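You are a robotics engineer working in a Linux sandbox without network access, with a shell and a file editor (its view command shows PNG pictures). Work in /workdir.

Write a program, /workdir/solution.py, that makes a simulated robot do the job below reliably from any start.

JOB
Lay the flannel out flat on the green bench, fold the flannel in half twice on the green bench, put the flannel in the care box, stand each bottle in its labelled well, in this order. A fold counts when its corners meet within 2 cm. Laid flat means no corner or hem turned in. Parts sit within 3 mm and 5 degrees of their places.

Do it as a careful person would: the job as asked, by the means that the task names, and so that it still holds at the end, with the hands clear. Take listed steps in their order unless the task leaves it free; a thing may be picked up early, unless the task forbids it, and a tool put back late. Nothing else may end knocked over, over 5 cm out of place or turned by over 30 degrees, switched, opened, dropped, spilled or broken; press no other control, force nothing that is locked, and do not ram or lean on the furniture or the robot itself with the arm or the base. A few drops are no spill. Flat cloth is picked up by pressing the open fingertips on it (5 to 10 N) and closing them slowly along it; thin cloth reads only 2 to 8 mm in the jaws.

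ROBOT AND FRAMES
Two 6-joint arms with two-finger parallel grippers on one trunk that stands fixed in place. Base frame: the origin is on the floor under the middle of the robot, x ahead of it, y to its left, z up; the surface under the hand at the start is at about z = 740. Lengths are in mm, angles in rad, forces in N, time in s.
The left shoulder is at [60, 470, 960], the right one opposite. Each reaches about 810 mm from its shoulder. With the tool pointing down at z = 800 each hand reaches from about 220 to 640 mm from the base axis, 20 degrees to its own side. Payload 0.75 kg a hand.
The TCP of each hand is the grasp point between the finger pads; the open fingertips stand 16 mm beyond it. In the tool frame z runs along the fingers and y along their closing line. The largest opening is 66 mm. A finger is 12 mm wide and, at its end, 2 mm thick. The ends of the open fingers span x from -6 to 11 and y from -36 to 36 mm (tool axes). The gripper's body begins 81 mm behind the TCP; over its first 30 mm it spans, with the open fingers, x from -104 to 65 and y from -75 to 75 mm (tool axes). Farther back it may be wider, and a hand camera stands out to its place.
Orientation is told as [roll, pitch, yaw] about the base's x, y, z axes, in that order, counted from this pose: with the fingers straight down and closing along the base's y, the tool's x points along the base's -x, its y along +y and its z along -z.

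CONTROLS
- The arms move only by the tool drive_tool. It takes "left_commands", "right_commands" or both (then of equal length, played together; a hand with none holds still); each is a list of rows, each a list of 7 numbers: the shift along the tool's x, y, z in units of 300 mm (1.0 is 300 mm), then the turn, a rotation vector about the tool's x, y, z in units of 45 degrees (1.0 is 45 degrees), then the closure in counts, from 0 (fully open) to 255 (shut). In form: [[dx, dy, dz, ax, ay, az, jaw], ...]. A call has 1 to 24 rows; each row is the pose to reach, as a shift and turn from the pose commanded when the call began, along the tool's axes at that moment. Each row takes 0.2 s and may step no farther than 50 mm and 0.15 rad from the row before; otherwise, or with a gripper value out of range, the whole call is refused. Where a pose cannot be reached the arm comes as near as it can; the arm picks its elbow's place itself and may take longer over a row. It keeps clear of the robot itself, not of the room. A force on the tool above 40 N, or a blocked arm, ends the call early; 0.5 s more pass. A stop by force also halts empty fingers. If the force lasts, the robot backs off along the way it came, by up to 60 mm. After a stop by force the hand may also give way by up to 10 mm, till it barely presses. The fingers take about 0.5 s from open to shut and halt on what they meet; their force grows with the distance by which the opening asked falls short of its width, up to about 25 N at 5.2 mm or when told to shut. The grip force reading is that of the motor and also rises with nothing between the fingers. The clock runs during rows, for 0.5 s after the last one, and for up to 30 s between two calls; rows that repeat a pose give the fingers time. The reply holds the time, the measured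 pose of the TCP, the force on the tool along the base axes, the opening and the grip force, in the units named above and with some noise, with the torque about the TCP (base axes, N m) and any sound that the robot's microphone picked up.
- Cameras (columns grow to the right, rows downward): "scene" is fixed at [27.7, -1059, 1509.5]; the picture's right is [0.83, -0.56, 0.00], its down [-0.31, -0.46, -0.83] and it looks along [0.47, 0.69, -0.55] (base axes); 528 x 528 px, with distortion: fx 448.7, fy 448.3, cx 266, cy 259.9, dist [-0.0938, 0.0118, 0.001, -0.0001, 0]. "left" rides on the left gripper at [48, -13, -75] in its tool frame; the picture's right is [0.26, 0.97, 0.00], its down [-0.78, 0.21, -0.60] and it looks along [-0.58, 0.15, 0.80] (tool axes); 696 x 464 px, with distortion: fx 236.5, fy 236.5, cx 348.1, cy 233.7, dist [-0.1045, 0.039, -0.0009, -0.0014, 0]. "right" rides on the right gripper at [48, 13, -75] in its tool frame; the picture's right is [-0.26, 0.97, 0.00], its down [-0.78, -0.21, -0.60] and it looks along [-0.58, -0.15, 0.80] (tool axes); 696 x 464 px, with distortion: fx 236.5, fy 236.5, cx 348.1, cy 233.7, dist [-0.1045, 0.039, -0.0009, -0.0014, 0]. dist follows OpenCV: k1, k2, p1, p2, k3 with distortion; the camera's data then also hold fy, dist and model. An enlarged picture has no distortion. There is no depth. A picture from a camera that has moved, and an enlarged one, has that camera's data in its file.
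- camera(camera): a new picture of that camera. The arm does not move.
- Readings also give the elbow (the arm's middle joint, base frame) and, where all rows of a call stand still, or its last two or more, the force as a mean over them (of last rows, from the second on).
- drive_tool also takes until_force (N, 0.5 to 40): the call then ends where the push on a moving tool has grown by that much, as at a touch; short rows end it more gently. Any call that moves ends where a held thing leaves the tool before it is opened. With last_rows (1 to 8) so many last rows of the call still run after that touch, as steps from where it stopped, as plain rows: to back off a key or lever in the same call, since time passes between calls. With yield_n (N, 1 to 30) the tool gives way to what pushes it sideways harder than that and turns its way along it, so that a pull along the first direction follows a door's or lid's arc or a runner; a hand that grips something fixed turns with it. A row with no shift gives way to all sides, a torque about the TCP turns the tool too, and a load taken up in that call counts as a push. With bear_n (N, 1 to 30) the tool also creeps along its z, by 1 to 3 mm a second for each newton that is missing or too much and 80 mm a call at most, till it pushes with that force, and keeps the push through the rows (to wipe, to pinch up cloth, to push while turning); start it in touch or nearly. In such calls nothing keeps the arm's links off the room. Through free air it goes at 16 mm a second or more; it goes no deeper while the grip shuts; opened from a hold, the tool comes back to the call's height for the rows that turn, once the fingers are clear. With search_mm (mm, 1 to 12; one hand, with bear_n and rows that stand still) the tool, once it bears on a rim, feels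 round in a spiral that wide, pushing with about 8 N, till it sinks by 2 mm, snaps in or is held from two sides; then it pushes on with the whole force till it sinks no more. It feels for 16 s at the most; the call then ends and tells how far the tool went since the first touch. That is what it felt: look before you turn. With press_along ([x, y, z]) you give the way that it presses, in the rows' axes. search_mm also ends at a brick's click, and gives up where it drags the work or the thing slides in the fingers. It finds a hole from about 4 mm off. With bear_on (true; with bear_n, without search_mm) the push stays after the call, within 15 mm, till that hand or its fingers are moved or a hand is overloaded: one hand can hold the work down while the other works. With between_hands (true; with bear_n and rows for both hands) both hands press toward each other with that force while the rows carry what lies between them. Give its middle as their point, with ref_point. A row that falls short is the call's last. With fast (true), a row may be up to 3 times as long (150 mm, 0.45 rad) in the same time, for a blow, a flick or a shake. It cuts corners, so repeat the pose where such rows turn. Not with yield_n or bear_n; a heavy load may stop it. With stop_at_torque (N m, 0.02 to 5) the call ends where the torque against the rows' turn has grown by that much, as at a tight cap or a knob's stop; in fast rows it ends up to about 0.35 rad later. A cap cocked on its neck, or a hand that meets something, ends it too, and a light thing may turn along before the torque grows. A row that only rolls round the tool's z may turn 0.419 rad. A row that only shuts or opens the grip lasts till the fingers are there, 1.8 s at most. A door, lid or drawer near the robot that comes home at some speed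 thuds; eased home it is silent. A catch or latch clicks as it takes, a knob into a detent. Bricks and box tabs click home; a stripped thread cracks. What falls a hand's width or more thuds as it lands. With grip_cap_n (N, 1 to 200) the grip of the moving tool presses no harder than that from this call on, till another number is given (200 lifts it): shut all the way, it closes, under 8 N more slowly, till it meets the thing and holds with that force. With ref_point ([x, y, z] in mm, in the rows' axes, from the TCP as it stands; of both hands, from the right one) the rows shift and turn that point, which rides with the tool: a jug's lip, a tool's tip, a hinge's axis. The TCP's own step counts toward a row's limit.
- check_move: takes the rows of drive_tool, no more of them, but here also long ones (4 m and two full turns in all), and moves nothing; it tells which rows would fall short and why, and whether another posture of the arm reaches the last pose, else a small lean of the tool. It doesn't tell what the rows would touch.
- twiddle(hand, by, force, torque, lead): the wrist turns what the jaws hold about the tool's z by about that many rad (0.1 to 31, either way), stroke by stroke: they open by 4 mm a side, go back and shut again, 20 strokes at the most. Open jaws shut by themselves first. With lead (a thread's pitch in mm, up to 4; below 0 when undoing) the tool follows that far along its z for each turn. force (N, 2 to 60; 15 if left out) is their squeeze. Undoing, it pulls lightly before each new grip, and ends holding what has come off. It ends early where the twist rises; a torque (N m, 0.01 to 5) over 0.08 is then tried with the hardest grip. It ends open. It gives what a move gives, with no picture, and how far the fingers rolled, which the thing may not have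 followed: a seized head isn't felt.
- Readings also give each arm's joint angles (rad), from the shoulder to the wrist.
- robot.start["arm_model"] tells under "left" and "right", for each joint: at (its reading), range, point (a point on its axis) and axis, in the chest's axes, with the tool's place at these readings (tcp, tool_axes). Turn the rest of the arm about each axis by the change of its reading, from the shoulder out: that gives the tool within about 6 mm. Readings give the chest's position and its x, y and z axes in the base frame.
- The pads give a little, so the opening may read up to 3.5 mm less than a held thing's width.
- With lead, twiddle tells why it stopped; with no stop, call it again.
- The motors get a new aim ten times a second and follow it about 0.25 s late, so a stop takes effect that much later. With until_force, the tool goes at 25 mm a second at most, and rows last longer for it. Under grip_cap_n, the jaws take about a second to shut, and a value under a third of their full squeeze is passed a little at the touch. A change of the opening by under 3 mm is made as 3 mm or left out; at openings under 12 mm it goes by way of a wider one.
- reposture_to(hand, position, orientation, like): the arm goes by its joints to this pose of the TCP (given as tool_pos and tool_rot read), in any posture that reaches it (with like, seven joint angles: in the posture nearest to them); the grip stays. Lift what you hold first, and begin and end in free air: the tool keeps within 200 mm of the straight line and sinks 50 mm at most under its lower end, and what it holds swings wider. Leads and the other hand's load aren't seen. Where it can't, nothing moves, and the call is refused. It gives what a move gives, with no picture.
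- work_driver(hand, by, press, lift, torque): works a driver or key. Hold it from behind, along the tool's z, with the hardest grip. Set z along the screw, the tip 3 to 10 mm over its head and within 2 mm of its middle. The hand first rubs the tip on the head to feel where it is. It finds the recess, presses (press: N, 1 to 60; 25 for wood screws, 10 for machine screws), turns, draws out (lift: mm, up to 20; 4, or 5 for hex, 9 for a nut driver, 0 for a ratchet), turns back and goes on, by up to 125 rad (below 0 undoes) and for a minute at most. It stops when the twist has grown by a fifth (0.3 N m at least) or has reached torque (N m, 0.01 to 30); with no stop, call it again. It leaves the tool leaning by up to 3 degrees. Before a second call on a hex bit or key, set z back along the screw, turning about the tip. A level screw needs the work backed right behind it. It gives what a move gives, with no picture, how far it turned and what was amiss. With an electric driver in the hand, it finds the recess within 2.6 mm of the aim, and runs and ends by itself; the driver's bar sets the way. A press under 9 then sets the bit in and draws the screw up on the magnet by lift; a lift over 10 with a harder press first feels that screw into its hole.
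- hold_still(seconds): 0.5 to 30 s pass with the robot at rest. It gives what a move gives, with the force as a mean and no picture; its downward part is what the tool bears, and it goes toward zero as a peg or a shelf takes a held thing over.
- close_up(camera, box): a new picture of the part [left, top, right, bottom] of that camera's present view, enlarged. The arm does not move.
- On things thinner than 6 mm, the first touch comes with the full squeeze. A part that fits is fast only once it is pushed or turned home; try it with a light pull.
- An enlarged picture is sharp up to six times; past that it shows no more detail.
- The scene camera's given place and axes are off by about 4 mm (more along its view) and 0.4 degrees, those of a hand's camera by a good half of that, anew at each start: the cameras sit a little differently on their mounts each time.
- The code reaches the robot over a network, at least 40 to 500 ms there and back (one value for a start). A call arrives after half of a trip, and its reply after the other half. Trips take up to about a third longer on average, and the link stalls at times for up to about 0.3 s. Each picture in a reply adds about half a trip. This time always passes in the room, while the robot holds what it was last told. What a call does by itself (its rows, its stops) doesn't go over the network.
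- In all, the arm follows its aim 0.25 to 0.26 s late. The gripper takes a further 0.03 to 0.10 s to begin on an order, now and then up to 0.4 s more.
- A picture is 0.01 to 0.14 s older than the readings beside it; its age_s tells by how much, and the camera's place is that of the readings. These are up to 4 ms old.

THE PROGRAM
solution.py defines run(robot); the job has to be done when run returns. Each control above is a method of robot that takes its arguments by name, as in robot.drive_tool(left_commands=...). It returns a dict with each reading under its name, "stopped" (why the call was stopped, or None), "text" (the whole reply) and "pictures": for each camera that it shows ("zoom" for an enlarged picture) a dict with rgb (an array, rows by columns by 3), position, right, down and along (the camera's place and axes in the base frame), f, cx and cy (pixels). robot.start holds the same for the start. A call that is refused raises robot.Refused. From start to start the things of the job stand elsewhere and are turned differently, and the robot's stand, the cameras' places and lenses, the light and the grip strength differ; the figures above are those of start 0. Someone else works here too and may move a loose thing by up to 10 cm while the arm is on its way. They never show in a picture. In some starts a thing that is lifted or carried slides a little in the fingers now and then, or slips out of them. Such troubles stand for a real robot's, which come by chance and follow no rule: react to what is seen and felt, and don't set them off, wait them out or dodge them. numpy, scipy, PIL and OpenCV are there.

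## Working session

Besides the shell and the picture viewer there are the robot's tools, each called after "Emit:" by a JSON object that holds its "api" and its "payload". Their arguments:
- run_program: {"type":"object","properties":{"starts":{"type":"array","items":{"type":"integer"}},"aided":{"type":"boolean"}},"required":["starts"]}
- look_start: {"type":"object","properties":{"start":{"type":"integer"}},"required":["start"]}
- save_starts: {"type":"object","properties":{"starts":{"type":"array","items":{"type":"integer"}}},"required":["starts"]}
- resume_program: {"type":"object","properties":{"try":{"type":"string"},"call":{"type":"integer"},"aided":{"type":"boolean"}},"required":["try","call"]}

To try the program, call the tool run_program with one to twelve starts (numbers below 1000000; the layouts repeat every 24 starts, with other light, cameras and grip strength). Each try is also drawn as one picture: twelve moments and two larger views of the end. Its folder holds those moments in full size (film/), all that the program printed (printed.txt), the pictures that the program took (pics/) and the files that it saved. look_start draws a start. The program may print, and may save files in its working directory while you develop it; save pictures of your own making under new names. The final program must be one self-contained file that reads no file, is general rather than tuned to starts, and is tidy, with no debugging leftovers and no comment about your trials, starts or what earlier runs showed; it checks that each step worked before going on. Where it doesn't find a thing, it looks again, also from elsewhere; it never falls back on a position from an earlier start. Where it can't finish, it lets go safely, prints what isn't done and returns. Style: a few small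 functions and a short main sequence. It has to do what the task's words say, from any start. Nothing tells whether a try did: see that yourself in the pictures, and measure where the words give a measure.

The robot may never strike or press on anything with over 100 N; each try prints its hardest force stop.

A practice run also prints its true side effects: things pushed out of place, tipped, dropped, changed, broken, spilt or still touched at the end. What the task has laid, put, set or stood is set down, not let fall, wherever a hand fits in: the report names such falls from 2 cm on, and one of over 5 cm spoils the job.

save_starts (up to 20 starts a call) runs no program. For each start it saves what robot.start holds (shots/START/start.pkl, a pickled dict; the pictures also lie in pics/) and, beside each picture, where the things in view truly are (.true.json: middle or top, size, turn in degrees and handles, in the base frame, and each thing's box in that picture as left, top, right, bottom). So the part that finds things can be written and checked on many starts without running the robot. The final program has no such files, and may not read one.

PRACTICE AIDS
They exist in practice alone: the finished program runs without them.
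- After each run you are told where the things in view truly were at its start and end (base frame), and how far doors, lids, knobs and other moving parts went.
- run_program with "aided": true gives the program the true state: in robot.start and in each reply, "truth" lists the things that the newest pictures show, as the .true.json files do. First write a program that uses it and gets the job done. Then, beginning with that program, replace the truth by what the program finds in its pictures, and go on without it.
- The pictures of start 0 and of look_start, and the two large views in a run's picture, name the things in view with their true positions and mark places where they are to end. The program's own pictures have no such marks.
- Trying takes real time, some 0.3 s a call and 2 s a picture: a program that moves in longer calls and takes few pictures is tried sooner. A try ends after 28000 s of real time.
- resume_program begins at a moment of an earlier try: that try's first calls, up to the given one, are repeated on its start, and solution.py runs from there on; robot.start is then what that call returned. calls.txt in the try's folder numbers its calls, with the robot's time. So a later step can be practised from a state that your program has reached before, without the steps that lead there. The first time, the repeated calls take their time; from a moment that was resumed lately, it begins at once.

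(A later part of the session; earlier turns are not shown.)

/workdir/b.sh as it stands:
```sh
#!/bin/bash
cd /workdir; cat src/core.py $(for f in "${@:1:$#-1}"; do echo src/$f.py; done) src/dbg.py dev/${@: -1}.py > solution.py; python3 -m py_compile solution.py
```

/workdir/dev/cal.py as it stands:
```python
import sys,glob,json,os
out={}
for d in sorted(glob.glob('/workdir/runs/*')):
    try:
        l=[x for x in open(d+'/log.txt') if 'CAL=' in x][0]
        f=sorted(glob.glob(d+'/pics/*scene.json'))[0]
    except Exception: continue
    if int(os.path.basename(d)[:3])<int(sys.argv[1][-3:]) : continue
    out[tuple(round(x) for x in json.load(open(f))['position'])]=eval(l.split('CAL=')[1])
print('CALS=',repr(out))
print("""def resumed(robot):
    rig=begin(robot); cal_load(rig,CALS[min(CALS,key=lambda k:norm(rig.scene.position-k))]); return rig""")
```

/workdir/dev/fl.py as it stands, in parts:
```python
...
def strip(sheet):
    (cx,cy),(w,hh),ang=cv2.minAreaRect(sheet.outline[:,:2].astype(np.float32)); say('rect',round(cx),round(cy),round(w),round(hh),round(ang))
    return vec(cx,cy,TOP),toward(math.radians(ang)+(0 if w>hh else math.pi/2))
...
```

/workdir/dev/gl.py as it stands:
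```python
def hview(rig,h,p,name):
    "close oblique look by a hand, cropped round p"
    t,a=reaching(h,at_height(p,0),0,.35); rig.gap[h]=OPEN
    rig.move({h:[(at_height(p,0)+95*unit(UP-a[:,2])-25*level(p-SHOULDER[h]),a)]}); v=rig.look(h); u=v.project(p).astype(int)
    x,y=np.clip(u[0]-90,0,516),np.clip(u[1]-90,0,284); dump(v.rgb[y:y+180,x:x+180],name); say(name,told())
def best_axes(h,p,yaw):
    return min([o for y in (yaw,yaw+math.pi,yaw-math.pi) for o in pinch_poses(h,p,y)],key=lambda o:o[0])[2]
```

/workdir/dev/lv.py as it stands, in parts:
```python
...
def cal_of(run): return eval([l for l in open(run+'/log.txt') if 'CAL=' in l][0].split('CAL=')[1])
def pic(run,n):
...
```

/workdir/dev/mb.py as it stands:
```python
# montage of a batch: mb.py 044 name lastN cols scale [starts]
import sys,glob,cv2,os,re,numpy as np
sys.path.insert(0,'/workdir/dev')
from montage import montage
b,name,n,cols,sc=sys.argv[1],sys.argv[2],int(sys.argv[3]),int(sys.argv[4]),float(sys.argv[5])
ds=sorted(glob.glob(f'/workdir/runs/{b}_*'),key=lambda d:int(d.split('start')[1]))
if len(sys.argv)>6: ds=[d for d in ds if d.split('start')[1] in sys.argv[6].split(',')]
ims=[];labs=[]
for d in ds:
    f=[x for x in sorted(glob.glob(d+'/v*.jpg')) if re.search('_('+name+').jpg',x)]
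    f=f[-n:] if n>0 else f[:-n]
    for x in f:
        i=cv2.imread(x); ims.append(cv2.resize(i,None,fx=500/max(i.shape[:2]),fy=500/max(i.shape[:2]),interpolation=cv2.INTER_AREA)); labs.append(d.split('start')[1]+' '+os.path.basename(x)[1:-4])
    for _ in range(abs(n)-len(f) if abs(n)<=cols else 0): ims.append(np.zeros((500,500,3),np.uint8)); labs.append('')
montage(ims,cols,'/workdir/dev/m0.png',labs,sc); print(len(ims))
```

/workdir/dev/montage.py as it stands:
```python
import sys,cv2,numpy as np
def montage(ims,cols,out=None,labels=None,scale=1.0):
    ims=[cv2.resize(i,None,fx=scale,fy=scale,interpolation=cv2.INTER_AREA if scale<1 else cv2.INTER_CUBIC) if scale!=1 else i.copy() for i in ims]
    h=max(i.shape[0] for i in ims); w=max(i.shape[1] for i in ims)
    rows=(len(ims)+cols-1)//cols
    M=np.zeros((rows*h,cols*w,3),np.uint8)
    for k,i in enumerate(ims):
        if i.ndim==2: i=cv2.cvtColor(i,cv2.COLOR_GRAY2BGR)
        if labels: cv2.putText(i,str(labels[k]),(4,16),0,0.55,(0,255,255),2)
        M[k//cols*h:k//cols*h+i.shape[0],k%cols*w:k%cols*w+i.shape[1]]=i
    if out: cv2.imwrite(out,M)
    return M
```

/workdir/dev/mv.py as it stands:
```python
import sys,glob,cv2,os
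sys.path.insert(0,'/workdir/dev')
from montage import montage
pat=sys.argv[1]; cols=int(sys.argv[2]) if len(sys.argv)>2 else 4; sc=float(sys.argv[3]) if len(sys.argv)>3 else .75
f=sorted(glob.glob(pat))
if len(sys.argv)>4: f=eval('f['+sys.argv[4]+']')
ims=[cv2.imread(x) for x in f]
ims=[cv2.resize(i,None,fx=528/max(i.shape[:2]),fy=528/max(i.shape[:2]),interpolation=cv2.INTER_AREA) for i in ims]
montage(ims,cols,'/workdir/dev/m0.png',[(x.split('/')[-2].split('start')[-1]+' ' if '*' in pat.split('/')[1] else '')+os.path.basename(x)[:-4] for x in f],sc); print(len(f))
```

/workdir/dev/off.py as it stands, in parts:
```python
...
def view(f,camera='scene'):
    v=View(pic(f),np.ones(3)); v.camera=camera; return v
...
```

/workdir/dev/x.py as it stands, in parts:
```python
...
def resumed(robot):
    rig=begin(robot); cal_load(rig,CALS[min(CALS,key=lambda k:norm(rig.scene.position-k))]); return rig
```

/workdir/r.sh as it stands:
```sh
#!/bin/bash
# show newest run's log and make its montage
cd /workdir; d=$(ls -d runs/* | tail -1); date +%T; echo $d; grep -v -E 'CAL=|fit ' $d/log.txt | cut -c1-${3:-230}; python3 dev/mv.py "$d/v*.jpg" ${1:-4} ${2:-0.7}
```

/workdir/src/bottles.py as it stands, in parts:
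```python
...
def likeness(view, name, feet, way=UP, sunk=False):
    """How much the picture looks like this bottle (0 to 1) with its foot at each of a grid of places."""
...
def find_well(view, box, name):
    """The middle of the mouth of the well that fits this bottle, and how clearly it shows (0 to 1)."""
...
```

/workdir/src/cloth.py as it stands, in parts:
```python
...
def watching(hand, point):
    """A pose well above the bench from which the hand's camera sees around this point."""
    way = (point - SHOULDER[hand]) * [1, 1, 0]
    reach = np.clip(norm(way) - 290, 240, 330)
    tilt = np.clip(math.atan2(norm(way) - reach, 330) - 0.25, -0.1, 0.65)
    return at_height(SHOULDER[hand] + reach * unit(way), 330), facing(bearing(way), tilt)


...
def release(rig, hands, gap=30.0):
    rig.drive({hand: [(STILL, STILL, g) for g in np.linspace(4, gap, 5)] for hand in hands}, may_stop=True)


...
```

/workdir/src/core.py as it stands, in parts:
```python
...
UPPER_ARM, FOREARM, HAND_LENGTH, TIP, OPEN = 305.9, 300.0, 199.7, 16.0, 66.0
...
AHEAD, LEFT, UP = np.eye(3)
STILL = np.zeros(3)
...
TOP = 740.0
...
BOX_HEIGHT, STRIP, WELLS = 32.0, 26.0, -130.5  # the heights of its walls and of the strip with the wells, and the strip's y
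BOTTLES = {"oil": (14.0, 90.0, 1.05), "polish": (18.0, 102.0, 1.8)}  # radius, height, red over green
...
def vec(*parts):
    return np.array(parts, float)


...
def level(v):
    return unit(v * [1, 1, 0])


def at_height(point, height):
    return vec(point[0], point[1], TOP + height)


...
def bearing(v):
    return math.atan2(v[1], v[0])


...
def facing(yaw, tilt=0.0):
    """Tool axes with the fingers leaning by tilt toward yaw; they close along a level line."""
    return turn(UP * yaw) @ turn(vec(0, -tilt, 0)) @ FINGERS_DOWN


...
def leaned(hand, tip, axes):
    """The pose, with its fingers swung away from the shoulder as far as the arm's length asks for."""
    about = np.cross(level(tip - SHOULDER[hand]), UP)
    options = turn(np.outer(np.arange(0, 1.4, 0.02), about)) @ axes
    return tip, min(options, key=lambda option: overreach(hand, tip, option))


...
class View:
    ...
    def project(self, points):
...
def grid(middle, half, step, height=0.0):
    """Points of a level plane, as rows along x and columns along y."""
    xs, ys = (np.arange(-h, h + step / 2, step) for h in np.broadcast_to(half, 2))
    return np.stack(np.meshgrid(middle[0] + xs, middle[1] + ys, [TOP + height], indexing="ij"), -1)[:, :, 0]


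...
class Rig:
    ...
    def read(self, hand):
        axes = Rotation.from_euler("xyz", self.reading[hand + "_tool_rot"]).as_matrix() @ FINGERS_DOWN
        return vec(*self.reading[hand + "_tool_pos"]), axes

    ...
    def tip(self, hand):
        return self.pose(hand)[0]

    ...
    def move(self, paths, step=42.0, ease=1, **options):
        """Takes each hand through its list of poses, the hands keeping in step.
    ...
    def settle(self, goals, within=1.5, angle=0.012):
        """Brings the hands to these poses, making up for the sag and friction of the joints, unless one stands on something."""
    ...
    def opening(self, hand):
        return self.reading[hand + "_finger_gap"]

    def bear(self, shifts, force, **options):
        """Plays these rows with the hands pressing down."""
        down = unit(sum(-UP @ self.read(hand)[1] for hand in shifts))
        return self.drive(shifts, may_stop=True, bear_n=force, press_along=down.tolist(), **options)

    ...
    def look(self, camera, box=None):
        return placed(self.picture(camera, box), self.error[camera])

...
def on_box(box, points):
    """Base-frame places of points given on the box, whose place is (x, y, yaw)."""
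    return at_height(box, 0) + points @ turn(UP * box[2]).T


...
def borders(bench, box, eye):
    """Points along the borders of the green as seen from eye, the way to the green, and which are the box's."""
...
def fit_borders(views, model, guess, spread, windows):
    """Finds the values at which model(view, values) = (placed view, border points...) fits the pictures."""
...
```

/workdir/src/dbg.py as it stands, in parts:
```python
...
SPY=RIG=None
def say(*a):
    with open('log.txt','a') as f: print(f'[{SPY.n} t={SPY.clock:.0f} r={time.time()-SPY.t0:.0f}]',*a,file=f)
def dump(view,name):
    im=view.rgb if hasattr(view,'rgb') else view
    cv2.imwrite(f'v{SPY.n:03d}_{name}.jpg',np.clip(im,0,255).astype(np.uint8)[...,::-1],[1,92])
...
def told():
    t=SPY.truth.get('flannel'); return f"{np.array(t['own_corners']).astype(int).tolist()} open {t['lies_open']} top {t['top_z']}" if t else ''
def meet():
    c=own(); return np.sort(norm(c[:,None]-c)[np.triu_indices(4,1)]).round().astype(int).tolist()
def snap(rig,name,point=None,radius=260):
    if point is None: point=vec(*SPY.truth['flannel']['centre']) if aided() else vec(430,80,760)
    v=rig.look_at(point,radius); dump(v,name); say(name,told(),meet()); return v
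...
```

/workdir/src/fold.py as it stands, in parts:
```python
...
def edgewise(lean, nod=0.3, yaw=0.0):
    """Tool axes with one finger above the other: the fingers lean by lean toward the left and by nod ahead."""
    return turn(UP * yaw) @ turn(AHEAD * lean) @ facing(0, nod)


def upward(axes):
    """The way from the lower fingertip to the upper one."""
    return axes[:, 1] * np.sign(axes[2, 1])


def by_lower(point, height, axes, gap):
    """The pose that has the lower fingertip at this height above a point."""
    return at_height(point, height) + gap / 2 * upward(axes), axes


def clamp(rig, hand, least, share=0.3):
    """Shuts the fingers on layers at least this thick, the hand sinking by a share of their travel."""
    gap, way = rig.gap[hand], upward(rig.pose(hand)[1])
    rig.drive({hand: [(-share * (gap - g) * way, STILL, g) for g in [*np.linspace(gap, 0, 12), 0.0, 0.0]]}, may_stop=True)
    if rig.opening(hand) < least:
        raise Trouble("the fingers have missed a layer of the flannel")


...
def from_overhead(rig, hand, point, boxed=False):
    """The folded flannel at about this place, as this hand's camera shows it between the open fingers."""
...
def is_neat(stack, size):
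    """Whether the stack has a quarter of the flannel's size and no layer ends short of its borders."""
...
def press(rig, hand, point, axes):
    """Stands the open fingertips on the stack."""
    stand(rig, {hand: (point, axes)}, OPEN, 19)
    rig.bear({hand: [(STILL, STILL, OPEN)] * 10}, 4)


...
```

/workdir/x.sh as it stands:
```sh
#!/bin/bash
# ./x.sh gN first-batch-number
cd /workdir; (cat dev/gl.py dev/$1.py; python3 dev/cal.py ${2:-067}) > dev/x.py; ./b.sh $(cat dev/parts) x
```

View /workdir/dev/m0.png

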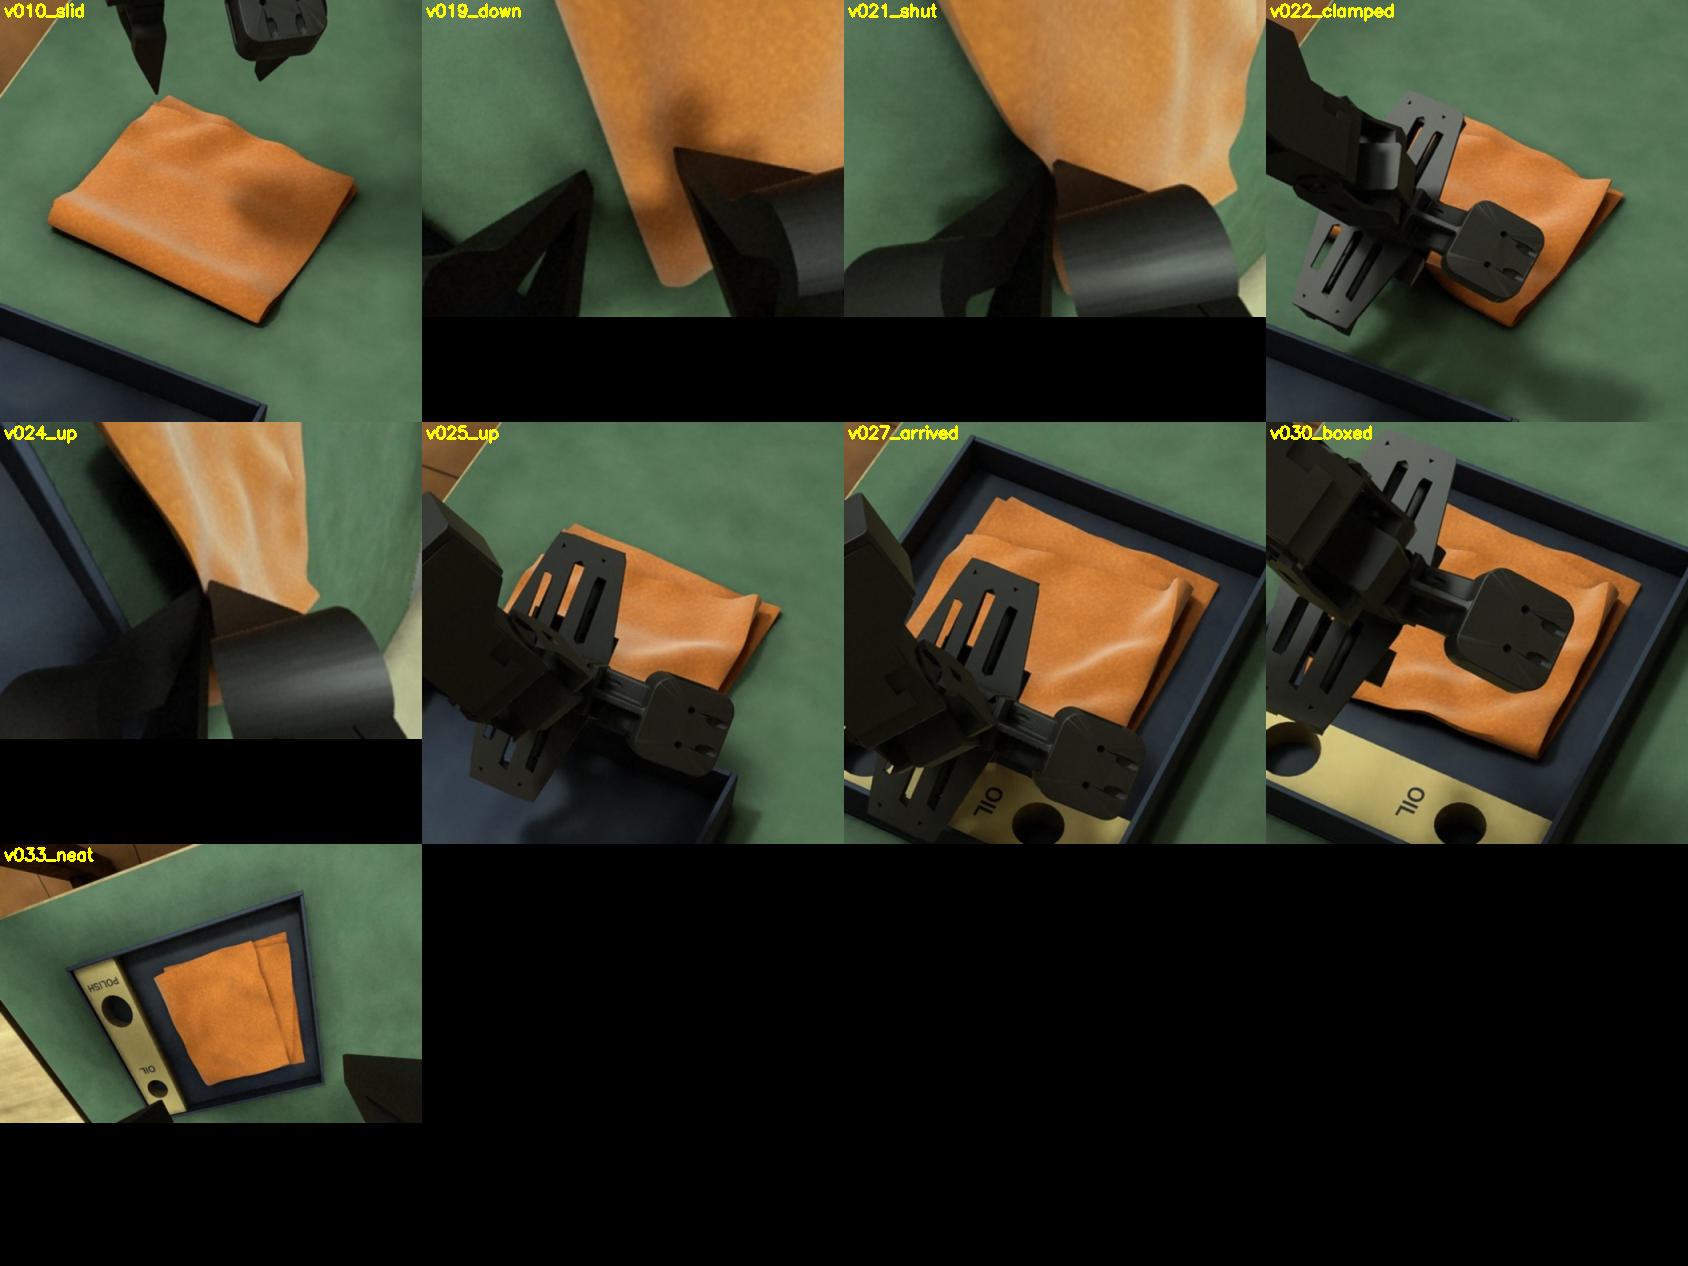

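```bash
cd /workdir; grep -E "fold2|turned|clamp|boxed|STOP|TEXT" runs/082_start29/log.txt | tail -7 | cut -c1-200; ls runs/082_start29/pics | tail -32 | grep png | tr '\n' ' '; python3 dev/mb.py 082 'fold2|turned|boxed' 3 3 1.0 29 31 34 40 41 2>&1 | tail -3; for d in runs/07[0-9]* runs/08[01]*; do grep -H -E "boxed|\] end|clamp right [3-9]" $d/log.txt | sed -E 's/\[\[.*\]\]//' | cut -c6-120; done | tail -30
```

```text
[221 t=345 r=559] clamp right 2.3
[228 t=367 r=601] clamp left 2.3
[246 t=395 r=660] fold2 [[454, 66, 744], [458, 66, 742], [452, 66, 741], [462, 82, 744]] open 0.26 top 769.0 [4, 4, 6, 17, 18, 19]
[258 t=416 r=692] turned [[350, 209, 744], [346, 208, 742], [351, 208, 741], [343, 192, 744]] open 0.27 top 766.0 [3, 5, 5, 16, 18, 18]
[273 t=445 r=734] clamp right 3.5
[279 t=461 r=774] boxed [[331, -245, 749], [331, -217, 746], [336, -204, 748], [327, -259, 750]] open 0.29 top 771.0 [14, 15, 28, 41, 42, 56]
416_zoom.png 417_zoom.png 419_right.png 420_zoom.png 422_right.png 423_zoom.png 425_right.png 426_zoom.png 428_right.png 430_right.png 437_right.png 440_right.png 466_right.png 467_zoom.png 468_zoom.png 470_zoom.png 3
070_start44/log.txt:[28 t=365 r=135] end_taken  open 0.48 top 777.0 [5, 8, 278, 280, 280, 282]
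073_start44/log.txt:[1 t=313 r=3] end [325.3 160.  764.2]
074_start44/log.txt:[20 t=360 r=128] end_taken  open 0.46 top 791.0 [5, 11, 291, 291, 292, 293]
075_start25/log.txt:[20 t=279 r=100] end_taken  open 0.47 top 777.0 [6, 8, 289, 291, 292, 294]
076_start44/log.txt:[22 t=364 r=164] end_taken  open 0.45 top 784.0 [5, 5, 288, 288, 289, 289]
077_start37/log.txt:[21 t=403 r=81] end_taken  open 0.49 top 775.0 [5, 14, 306, 309, 316, 318]
078_start44/log.txt:[20 t=362 r=134] end_taken  open 0.46 top 785.0 [4, 21, 289, 289, 289, 289]
079_start25/log.txt:[20 t=280 r=92] end_taken  open 0.48 top 770.0 [5, 6, 291, 292, 293, 293]
```

View /workdir/dev/m0.png

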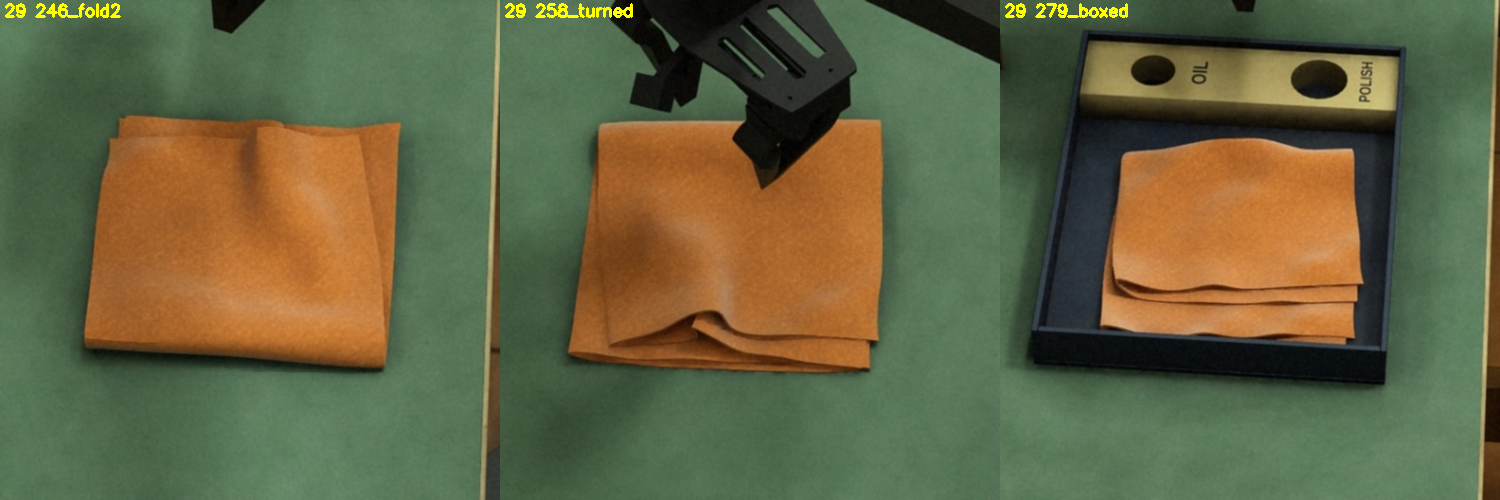

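```bash
cd /workdir; cat > dev/g45.py <<'E'
MODE='saw'
def cam(rig,n,h='right'):
    v=rig.look(h); u=v.project(rig.tip(h)).astype(int); dump(v.rgb[max(u[1]-170,0):u[1]+130,max(u[0]-200,0):u[0]+200],n)
def box2(rig,stack):
    corners = stack.corners()
    edge, inward = corners[:2].mean(0), np.cross(UP, level(corners[1] - corners[0]))
    yaw = bearing(inward) - math.pi / 2; along=np.cross(inward,UP)
    axes, rig.gap["right"] = edgewise(0.95, 0, yaw), 50
    rig.move({"right": [by_lower(edge - 60 * inward, 120, axes, 50), by_lower(edge - 25 * inward, 25, axes, 50)]})
    rig.settle({"right": by_lower(edge - 20 * inward, 8, axes, 50)})
    low=lambda: (rig.tip('right')-rig.opening('right')/2*upward(rig.pose('right')[1])-edge)@np.array([along,inward,UP]).T
    if MODE=='saw':
        press(rig, "left", edge + 70 * inward, facing(bearing(-inward), 0.4))
        rig.bear({"right": [(STILL, STILL, 50)] * 10+[(a*inward,STILL,50) for a in (4,8,12,14)]}, 2); say('low',low())
        for k in range(2):
            rig.bear({"right": [(16*n/24 * inward+18*math.sin(n*math.pi/4)*along, STILL, 50) for n in range(1,25)]}, 2); say('low',low()); cam(rig,'saw')
    if MODE=='tunnel':
        press(rig, "left", edge + 32 * inward, facing(bearing(-inward), 0.6)); cam(rig,'pressed')
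        rig.bear({'left':[(STILL,STILL,g) for g in (62,58,54,50,46,46,46)]},5); cam(rig,'tunnel'); cam(rig,'tunnel_l','left')
        rig.bear({"right": [(STILL, STILL, 50)] * 10}, 2)
        rig.bear({"right": [(a * inward, STILL, 50) for a in np.linspace(2, 42, 20)]}, 2); say('low',low()); cam(rig,'in')
    clamp(rig, "right", 1.5); cam(rig,'clamped'); say('low',low())
    rig.gap['left']=OPEN
    rig.move({"left": [(at_height(edge + 120 * inward, 120), rig.pose("left")[1]), watching("left", on_box(rig.box, STILL))]}); cam(rig,'free_l','left')
    def pose(y, height, lean):
        return leaned("right", on_box(rig.box, vec(0, y, height)), edgewise(lean, 0, rig.box[2]))
    rig.move({"right": [(at_height(rig.tip("right") - 30 * inward, 32), edgewise(0.78, 0, yaw)), pose(200, 45, 0.75),
                        pose(150, 64, 0.85)]}, 22, ease=5); snap(rig,'up',None,130)
    rig.move({"right": [pose(70, 62, 0.95), pose(10, 55, 0.9), pose(-27, 45, 0.85), pose(-47, 24, 0.8)]}, 14, ease=5)
    release(rig, ["right"], 28)
    rig.move({"right": [pose(-84, 58, 0.8), pose(-94, 130, 0.4)]}, 12); snap(rig,'boxed',None,130)
def run(robot):
    rig=resumed(robot); size=vec(312,293); say(told(),meet())
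    stack=from_overhead(rig,'left',vec(*SPY.truth['flannel']['centre']))
    box2(rig,stack)
    is_neat(from_overhead(rig, "right", on_box(rig.box, STILL), boxed=True), size)
E
./x.sh g45 082
```

```text
(no output)
```

Emit:
{"api": "resume_program", "payload": {"try": "088_start31", "call": 244, "aided": true}}

```text
start 31: the program ran to its end; ended at 470 s after 31 calls; force stops 2, the hardest at 40 N; side effects: none; picture: runs/091_start31/film.png
truly, at the start (base frame, mm): flannel middle [424.0, 238.0, 760.0], its own corners [[485.0, 242.0, 741.0], [520.0, 173.0, 759.0], [385.0, 178.0, 748.0], [404.0, 365.0, 741.0]], 26% lying open; green bench top [548.0, 20.0, 740.0], turned -90.0 degrees; care box top [418.0, -244.0, 744.0], turned -90.0 degrees; polish bottle middle [605.0, -277.0, 791.0], turned -21.0 degrees; oil bottle middle [603.0, -184.0, 785.0], turned -55.0 degrees; saddle middle [458.0, -780.0, 747.0], turned -95.0 degrees; height wheel middle [413.0, -845.0, 744.0], turned -90.0 degrees; saddle middle [508.0, -780.0, 747.0], turned -91.0 degrees; tailpiece middle [523.0, -835.0, 747.0], turned -92.0 degrees; saddle middle [558.0, -780.0, 747.0], turned -87.0 degrees; bridge bar middle [523.0, -895.0, 745.0], turned -88.0 degrees; saddle middle [608.0, -780.0, 747.0], turned -83.0 degrees
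truly, at the end (base frame, mm): flannel middle [406.0, -222.0, 750.0], its own corners [[346.0, -140.0, 765.0], [346.0, -142.0, 758.0], [345.0, -140.0, 758.0], [337.0, -167.0, 750.0]], 26% lying open; green bench top [548.0, 20.0, 740.0], turned -90.0 degrees; care box top [418.0, -244.0, 744.0], turned -90.0 degrees; polish bottle middle [605.0, -277.0, 791.0], turned -21.0 degrees; oil bottle middle [592.0, -456.0, 785.0], turned -79.0 degrees; care box middle [418.0, -270.0, 756.0], turned -90.0 degrees; blue plug middle [466.0, 690.0, 747.0], turned -90.0 degrees; blue lead middle [349.0, 750.0, 743.0]
```

```bash
cd /workdir; ./r.sh 4 0.8; cp dev/m0.png dev/m1.png; sed -i "s/^MODE='saw'/MODE='tunnel'/" dev/g45.py; ./x.sh g45 082
```

```text
23:09:42
runs/091_start31
[1 t=415 r=1] [[337, 225, 747], [333, 214, 743], [330, 220, 741], [334, 209, 748]] open 0.27 top 760.0 [7, 7, 10, 12, 14, 16]
[14 t=438 r=24] low [ 5.4 -8.8  3.7]
[15 t=440 r=32] STOP stopped in row 10 (right hand): the force on the tool passed its limit at 40 N (the readings are from after the stop); the command
[15 t=440 r=32] low [10.7 -2.4  3.7]
[17 t=444 r=43] STOP stopped in row 10 (right hand): the force on the tool passed its limit at 40 N (the readings are from after the stop); the command
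[17 t=444 r=43] low [21.8 -3.2  3.7]
[19 t=448 r=55] clamp right 4.1
[20 t=448 r=57] low [18.7  4.4 13.7]
[24 t=455 r=77] up [[343, 40, 747], [338, 29, 743], [336, 35, 741], [338, 15, 746]] open 0.24 top 799.0 [7, 10, 13, 14, 21, 26]
[28 t=465 r=100] boxed [[346, -140, 765], [346, -142, 758], [345, -140, 758], [337, -167, 750]] open 0.26 top 768.0 [2, 7, 7, 28, 29, 32]
[31 t=469 r=103] neat 191 [-5.6  2.4  3.7  9.1] [10.   9.6  9.3 12.1] [2, 7, 7, 28, 29, 32]
7
```

Emit:
{"api": "resume_program", "payload": {"try": "088_start31", "call": 244, "aided": true}}

```text
start 31: the program ran to its end; ended at 470 s after 31 calls; force stops 0; side effects: none; picture: runs/092_start31/film.png
truly, at the start (base frame, mm): flannel middle [424.0, 238.0, 760.0], its own corners [[485.0, 242.0, 741.0], [520.0, 173.0, 759.0], [385.0, 178.0, 748.0], [404.0, 365.0, 741.0]], 26% lying open; green bench top [548.0, 20.0, 740.0], turned -90.0 degrees; care box top [418.0, -244.0, 744.0], turned -90.0 degrees; polish bottle middle [605.0, -277.0, 791.0], turned -21.0 degrees; oil bottle middle [603.0, -184.0, 785.0], turned -55.0 degrees; saddle middle [458.0, -780.0, 747.0], turned -95.0 degrees; height wheel middle [413.0, -845.0, 744.0], turned -90.0 degrees; saddle middle [508.0, -780.0, 747.0], turned -91.0 degrees; tailpiece middle [523.0, -835.0, 747.0], turned -92.0 degrees; saddle middle [558.0, -780.0, 747.0], turned -87.0 degrees; bridge bar middle [523.0, -895.0, 745.0], turned -88.0 degrees; saddle middle [608.0, -780.0, 747.0], turned -83.0 degrees
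truly, at the end (base frame, mm): flannel middle [420.0, -242.0, 750.0], its own corners [[348.0, -167.0, 750.0], [345.0, -177.0, 747.0], [343.0, -173.0, 745.0], [348.0, -180.0, 752.0]], 26% lying open; green bench top [548.0, 20.0, 740.0], turned -90.0 degrees; care box top [418.0, -244.0, 744.0], turned -90.0 degrees; polish bottle middle [605.0, -277.0, 791.0], turned -21.0 degrees; oil bottle middle [592.0, -456.0, 785.0], turned -79.0 degrees; care box middle [418.0, -270.0, 756.0], turned -90.0 degrees; blue plug middle [466.0, 690.0, 747.0], turned -90.0 degrees; blue lead middle [349.0, 750.0, 743.0]
```

```bash
cd /workdir; ./r.sh 5 0.7
```

```text
23:11:59
runs/092_start31
[1 t=415 r=1] [[337, 225, 747], [333, 214, 743], [330, 220, 741], [334, 209, 748]] open 0.27 top 760.0 [7, 7, 10, 12, 14, 16]
[17 t=443 r=40] low [ 6.4 16.4  3.8]
[19 t=447 r=54] clamp right 4.1
[20 t=447 r=56] low [ 3.  26.9 11. ]
[24 t=455 r=81] up [[343, 12, 746], [339, 0, 743], [336, 5, 741], [340, -4, 748]] open 0.23 top 809.0 [6, 6, 11, 12, 13, 16]
[28 t=466 r=107] boxed [[348, -167, 750], [345, -177, 747], [343, -173, 745], [348, -180, 752]] open 0.26 top 775.0 [5, 7, 9, 11, 11, 13]
[31 t=469 r=110] neat 0 [-8.2  1.5  6.8  8.7] [ 9.3 10.3  9.2 12.1] [5, 7, 9, 11, 11, 13]
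9
```

View /workdir/dev/m1.png

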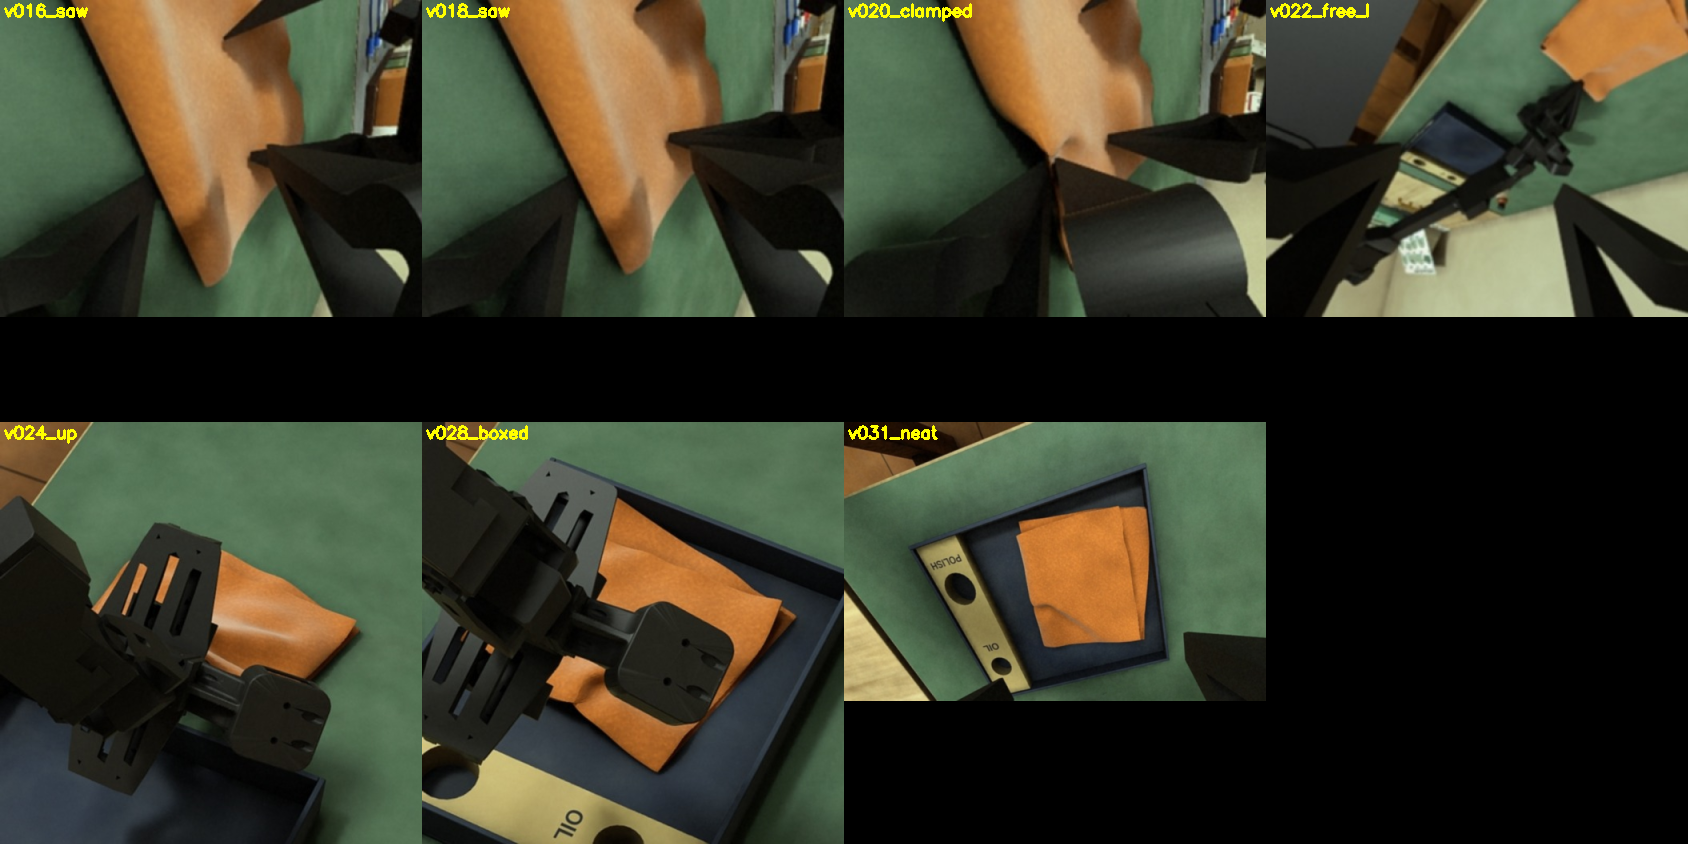

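View /workdir/dev/m0.png

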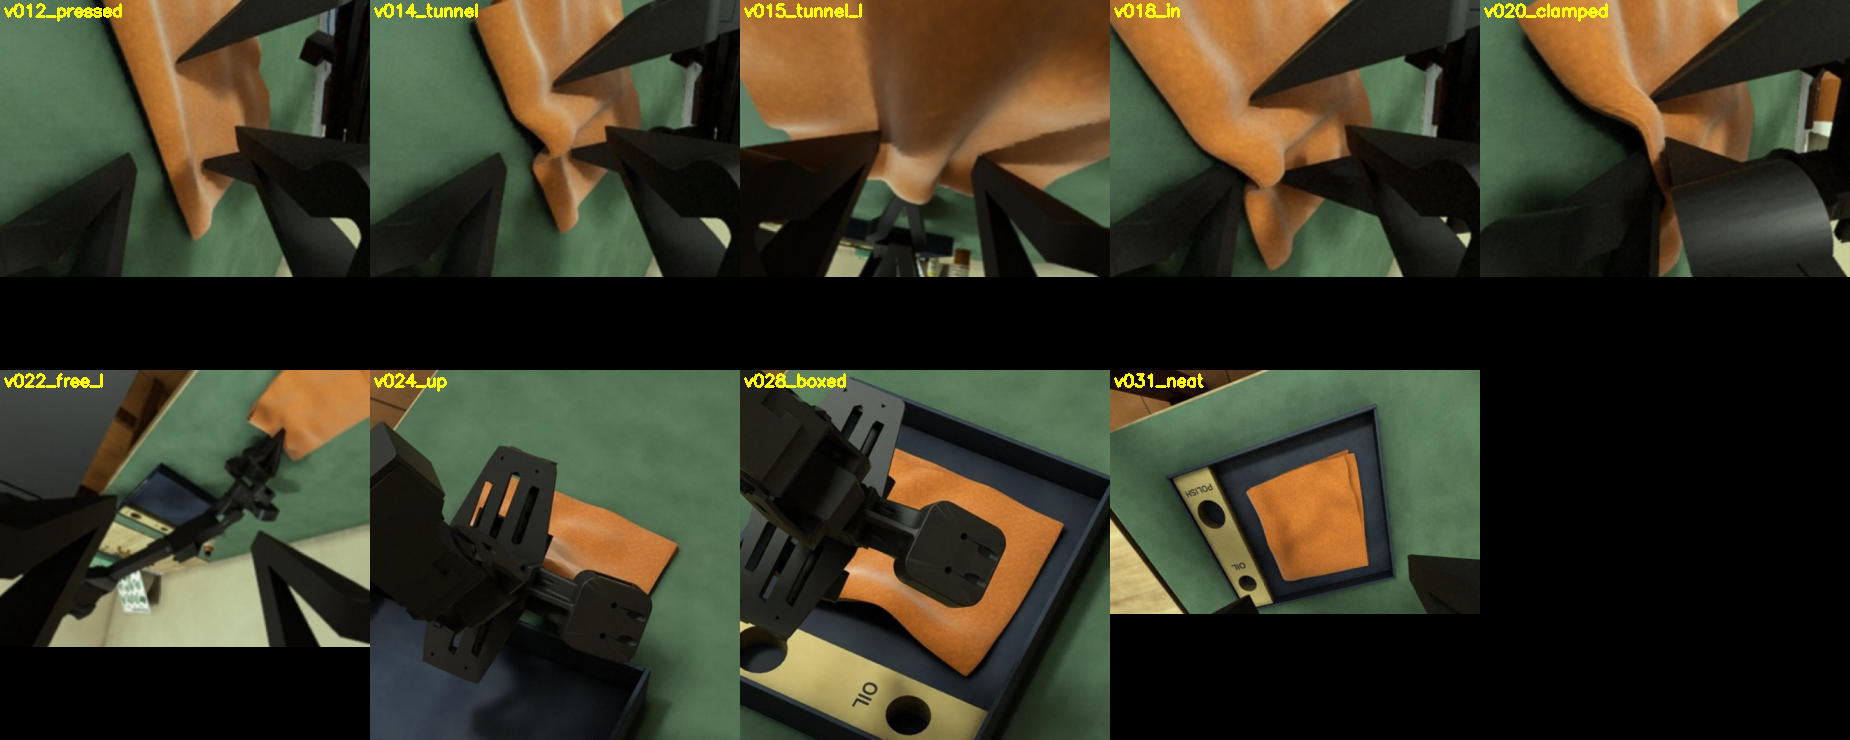

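```bash
cd /workdir; cat dev/lv.py; grep -c seated runs/*/log.txt | grep -v ':0' | sed 's/runs.//; s/.log.txt//' | tr '\n' ' '; echo; grep -E "seated|bottles|picked|lowered|well|TROUBLE" runs/082_start34/log.txt | cut -c1-150 | tail -14; ls runs/082_start34/pics | grep png | tail -12 | tr '\n' ' '
```

```text
# load kept surveys
import sys,pickle,glob,types,numpy as np,cv2,os
sys.path.insert(0,'/workdir/dev')
src=''.join(open(f'/workdir/src/{p}.py').read() for p in ('core','cloth','bottles','fold'))
exec(src,globals())
from montage import montage
np.set_printoptions(precision=2,suppress=True,linewidth=200,legacy='1.25')
def load(f):
    (vs,bench),truth=pickle.load(open(f,'rb'))
    views=[]
    for d in vs:
        v=View.__new__(View); v.__dict__.update(d); v.rgb=v.rgb.astype(np.float32); v.rgb[...,0]=np.where(v.rgb[...,0]>GLARE*v.gain[0]-1,v.rgb.max(-1),v.rgb[...,0]); views.append(v)
    c=None
    try: c=eval([l for l in open(os.path.dirname(f)+'/log.txt') if 'CAL=' in l][0].split('CAL=')[1])
    except Exception: pass
    rig=types.SimpleNamespace(bench=bench,box=np.array(c['box']) if c else np.r_[bench+[-130,-264],0])
    return rig,views,truth
import json
def cal_of(run): return eval([l for l in open(run+'/log.txt') if 'CAL=' in l][0].split('CAL=')[1])
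def pic(run,n):
    "a program's picture, placed"
    f=glob.glob(f'{run}/pics/{n:03d}_*.json')[0]; cam=f.split('_')[-1][:-5]; d=json.load(open(f)); d['rgb']=cv2.imread(f[:-4]+'png')[...,::-1]
    v=View(d,np.ones(3)); c=cal_of(run); ks=sorted(glob.glob(run+'/k*_survey.pkl'))
    if cam=='zoom':
        cam='scene' if norm(v.position-json.load(open(glob.glob(run+'/pics/*scene.json')[0]))['position'])<5 else 'left' if v.position[1]>-50 else 'right'
    v.camera=cam; e=np.array(c['error'][cam])
    if cam!='scene':
        k=[u for u in load(ks[0])[1] if u.camera==cam][0]; tt,ta=true_pose(k.lines,*k.tool,e)
        R=(ta@turn(e[15:18])).T@k.axes.T; m=(k.position-tt)@ta-e[12:15]
        ax=v.axes.T@R.T; v.tool=(v.position-ax@m,ax); v.lines=joint_lines(cam,*v.tool)
    return placed(v,e)
081_start25:6 081_start40:7 081_start41:5 081_start42:4 082_start29:4 082_start34:2 082_start41:3 
[61 t=75 r=65] bottles {'oil': ([656.0, -310.0], 7), 'polish': ([767.0, -340.0], 10)}
[74 t=89 r=76] picked oil held [16.4  0.2 35.9] tilt 0.29 gap 26.5
[86 t=101 r=85] lowered to -0.4 off [ 3.3 -2.1] [-14.8, 0.2, 1.8]
[94 t=111 r=93] bottles {'oil': ([650.0, -454.0], 4), 'polish': ([761.0, -337.0], 7)}
[315 t=524 r=896] seated []
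[321 t=528 r=901] bottles {'oil': ([650.0, -451.0], 6), 'polish': ([761.0, -337.0], 7)}
[324 t=531 r=904] well oil [  58.2 -131.5   26. ] clear 0.58
[338 t=546 r=914] picked oil held [ 6.3  0.4 35.9] tilt 0.16 gap 26.5
[341 t=549 r=917] well oil [  58. -131.   26.] clear 0.74
[361 t=568 r=931] lowered to -0.6 off [-1.1 -0.4] [-1.4, -0.5, 4.6]
[367 t=574 r=936] seated ['oil', 'polish']
362_right.png 363_zoom.png 366_right.png 367_zoom.png 369_right.png 371_right.png 381_right.png 384_right.png 409_right.png 410_zoom.png 411_zoom.png 413_zoom.png 
```

```bash
cd /workdir; cat > dev/se.py <<'E'
exec(open('dev/lv.py').read())
ims=[]
for run in sorted(glob.glob('runs/08[12]_*')):
    L=[l for l in open(run+'/log.txt')]
    S=[l for l in L if 'seated' in l]
    if not S: continue
    fs=sorted(glob.glob(run+'/pics/*.json')); nm=[(int(os.path.basename(f)[:3]),f.split('_')[-1][:-5]) for f in fs]
    trip=[nm[i:i+3] for i in range(len(nm)-2) if [x[1] for x in nm[i:i+3]]==['right','zoom','zoom'] and nm[i+2][0]-nm[i][0]==2]
    boxes=[l for l in L if '] box ' in l]
    c=cal_of(run); box=np.array(c['box'])
    print(run,[s.split('seated')[1].strip() for s in S],len(trip))
    for t in trip:
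        try: vs=[pic(run,n) for n,_ in t]
        except Exception as e: print(' ',e); continue
        box,rest=fit_borders(vs[:2], lambda view, box: (view, [part[-64:] for part in borders(np.array(c['bench']), box, view.position)]), box, vec(40, 40, 0.2), (20, 12, 6, 4, 3))
        places = on_box(box, grid(vec(0, WELLS), (90, 6), 1.5, 4 - TOP)); o=[]
        for name in BOTTLES:
            sc=np.array([likeness(v,name,places,sunk=True) for v in vs]); k=np.unravel_index(sc.sum(0).argmax(),sc.shape[1:])
            o.append(f"{name} {sc[:,k[0],k[1]]} x {(k[0]*1.5-90):.0f} clear {find_well(vs[0],box,name)[1]:.2f} {find_well(vs[2],box,name)[1]:.2f}")
        print('  ',t[0][0],*o)
    ims+= [np.clip(vs[0].rgb,0,255).astype(np.uint8),np.clip(vs[2].rgb,0,255).astype(np.uint8)] if '34' in run[-2:] else []
cv2.imwrite('dev/m0.png',np.hstack([cv2.resize(i,None,fx=500/i.shape[0],fy=500/i.shape[0]) for i in ims])[...,::-1])
E
python3 dev/se.py
```

```text
runs/081_start25 ['[]', '[]', '[]', "['polish']", "['polish']", "['oil', 'polish']"] 6
  list index out of range
  list index out of range
  list index out of range
  list index out of range
  list index out of range
  list index out of range
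runs/081_start40 ['[]', '[]', '[]', '[]', '[]', "['polish']", "['oil', 'polish']"] 6
  list index out of range
  list index out of range
  list index out of range
  list index out of range
  list index out of range
  list index out of range
runs/081_start41 ['[]', "['oil']", "['oil']", "['oil']", "['oil', 'polish']"] 4
  list index out of range
  list index out of range
  list index out of range
  list index out of range
runs/081_start42 ['[]', "['oil']", "['oil']", "['oil', 'polish']"] 4
  list index out of range
  list index out of range
  list index out of range
  list index out of range
runs/082_start29 ['[]', "['polish']", "['polish']", "['oil', 'polish']"] 5
   226 oil [0. 0. 0.] x -90 clear nan nan polish [0. 0. 0.] x -90 clear nan nan
   324 oil [0. 0. 0.] x -90 clear 0.59 0.83 polish [0. 0. 0.] x -90 clear 0.67 0.86
   377 oil [0. 0. 0.] x -90 clear 0.66 0.88 polish [1.   0.94 0.94] x -48 clear 0.25 0.23
   415 oil [0. 0. 0.] x -70 clear 0.66 0.88 polish [1.   0.94 0.94] x -48 clear 0.25 0.23
   466 oil [1.   0.94 0.88] x 58 clear 0.29 0.29 polish [1.   1.   0.94] x -48 clear 0.30 0.25
runs/082_start34 ['[]', "['oil', 'polish']"] 3
   262 oil [0. 0. 0.] x -90 clear nan nan polish [0. 0. 0.] x -90 clear nan nan
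   355 oil [0. 0. 0.] x -90 clear 0.55 0.88 polish [0. 0. 0.] x -90 clear 0.70 0.86
   409 oil [1. 1. 1.] x 57 clear 0.28 0.30 polish [0.   0.62 0.12] x 60 clear 0.72 0.88
runs/082_start41 ['[]', "['polish']", "['oil', 'polish']"] 3
   205 oil [0. 0. 0.] x -90 clear nan 0.30 polish [0. 0. 0.] x -90 clear nan 0.15
   309 oil [0. 0. 0.] x -90 clear 0.61 0.84 polish [0. 0. 0.] x -90 clear 0.65 0.74
   427 oil [1. 1. 1.] x 57 clear 0.24 0.26 polish [1.   0.94 0.81] x -52 clear 0.21 0.26<string>:1074: RuntimeWarning: divide by zero encountered in divide
<string>:1074: RuntimeWarning: invalid value encountered in divide
<string>:1078: RuntimeWarning: Mean of empty slice.
numpy/_core/_methods.py:136: RuntimeWarning: invalid value encountered in divide
  ret = um.true_divide(
```

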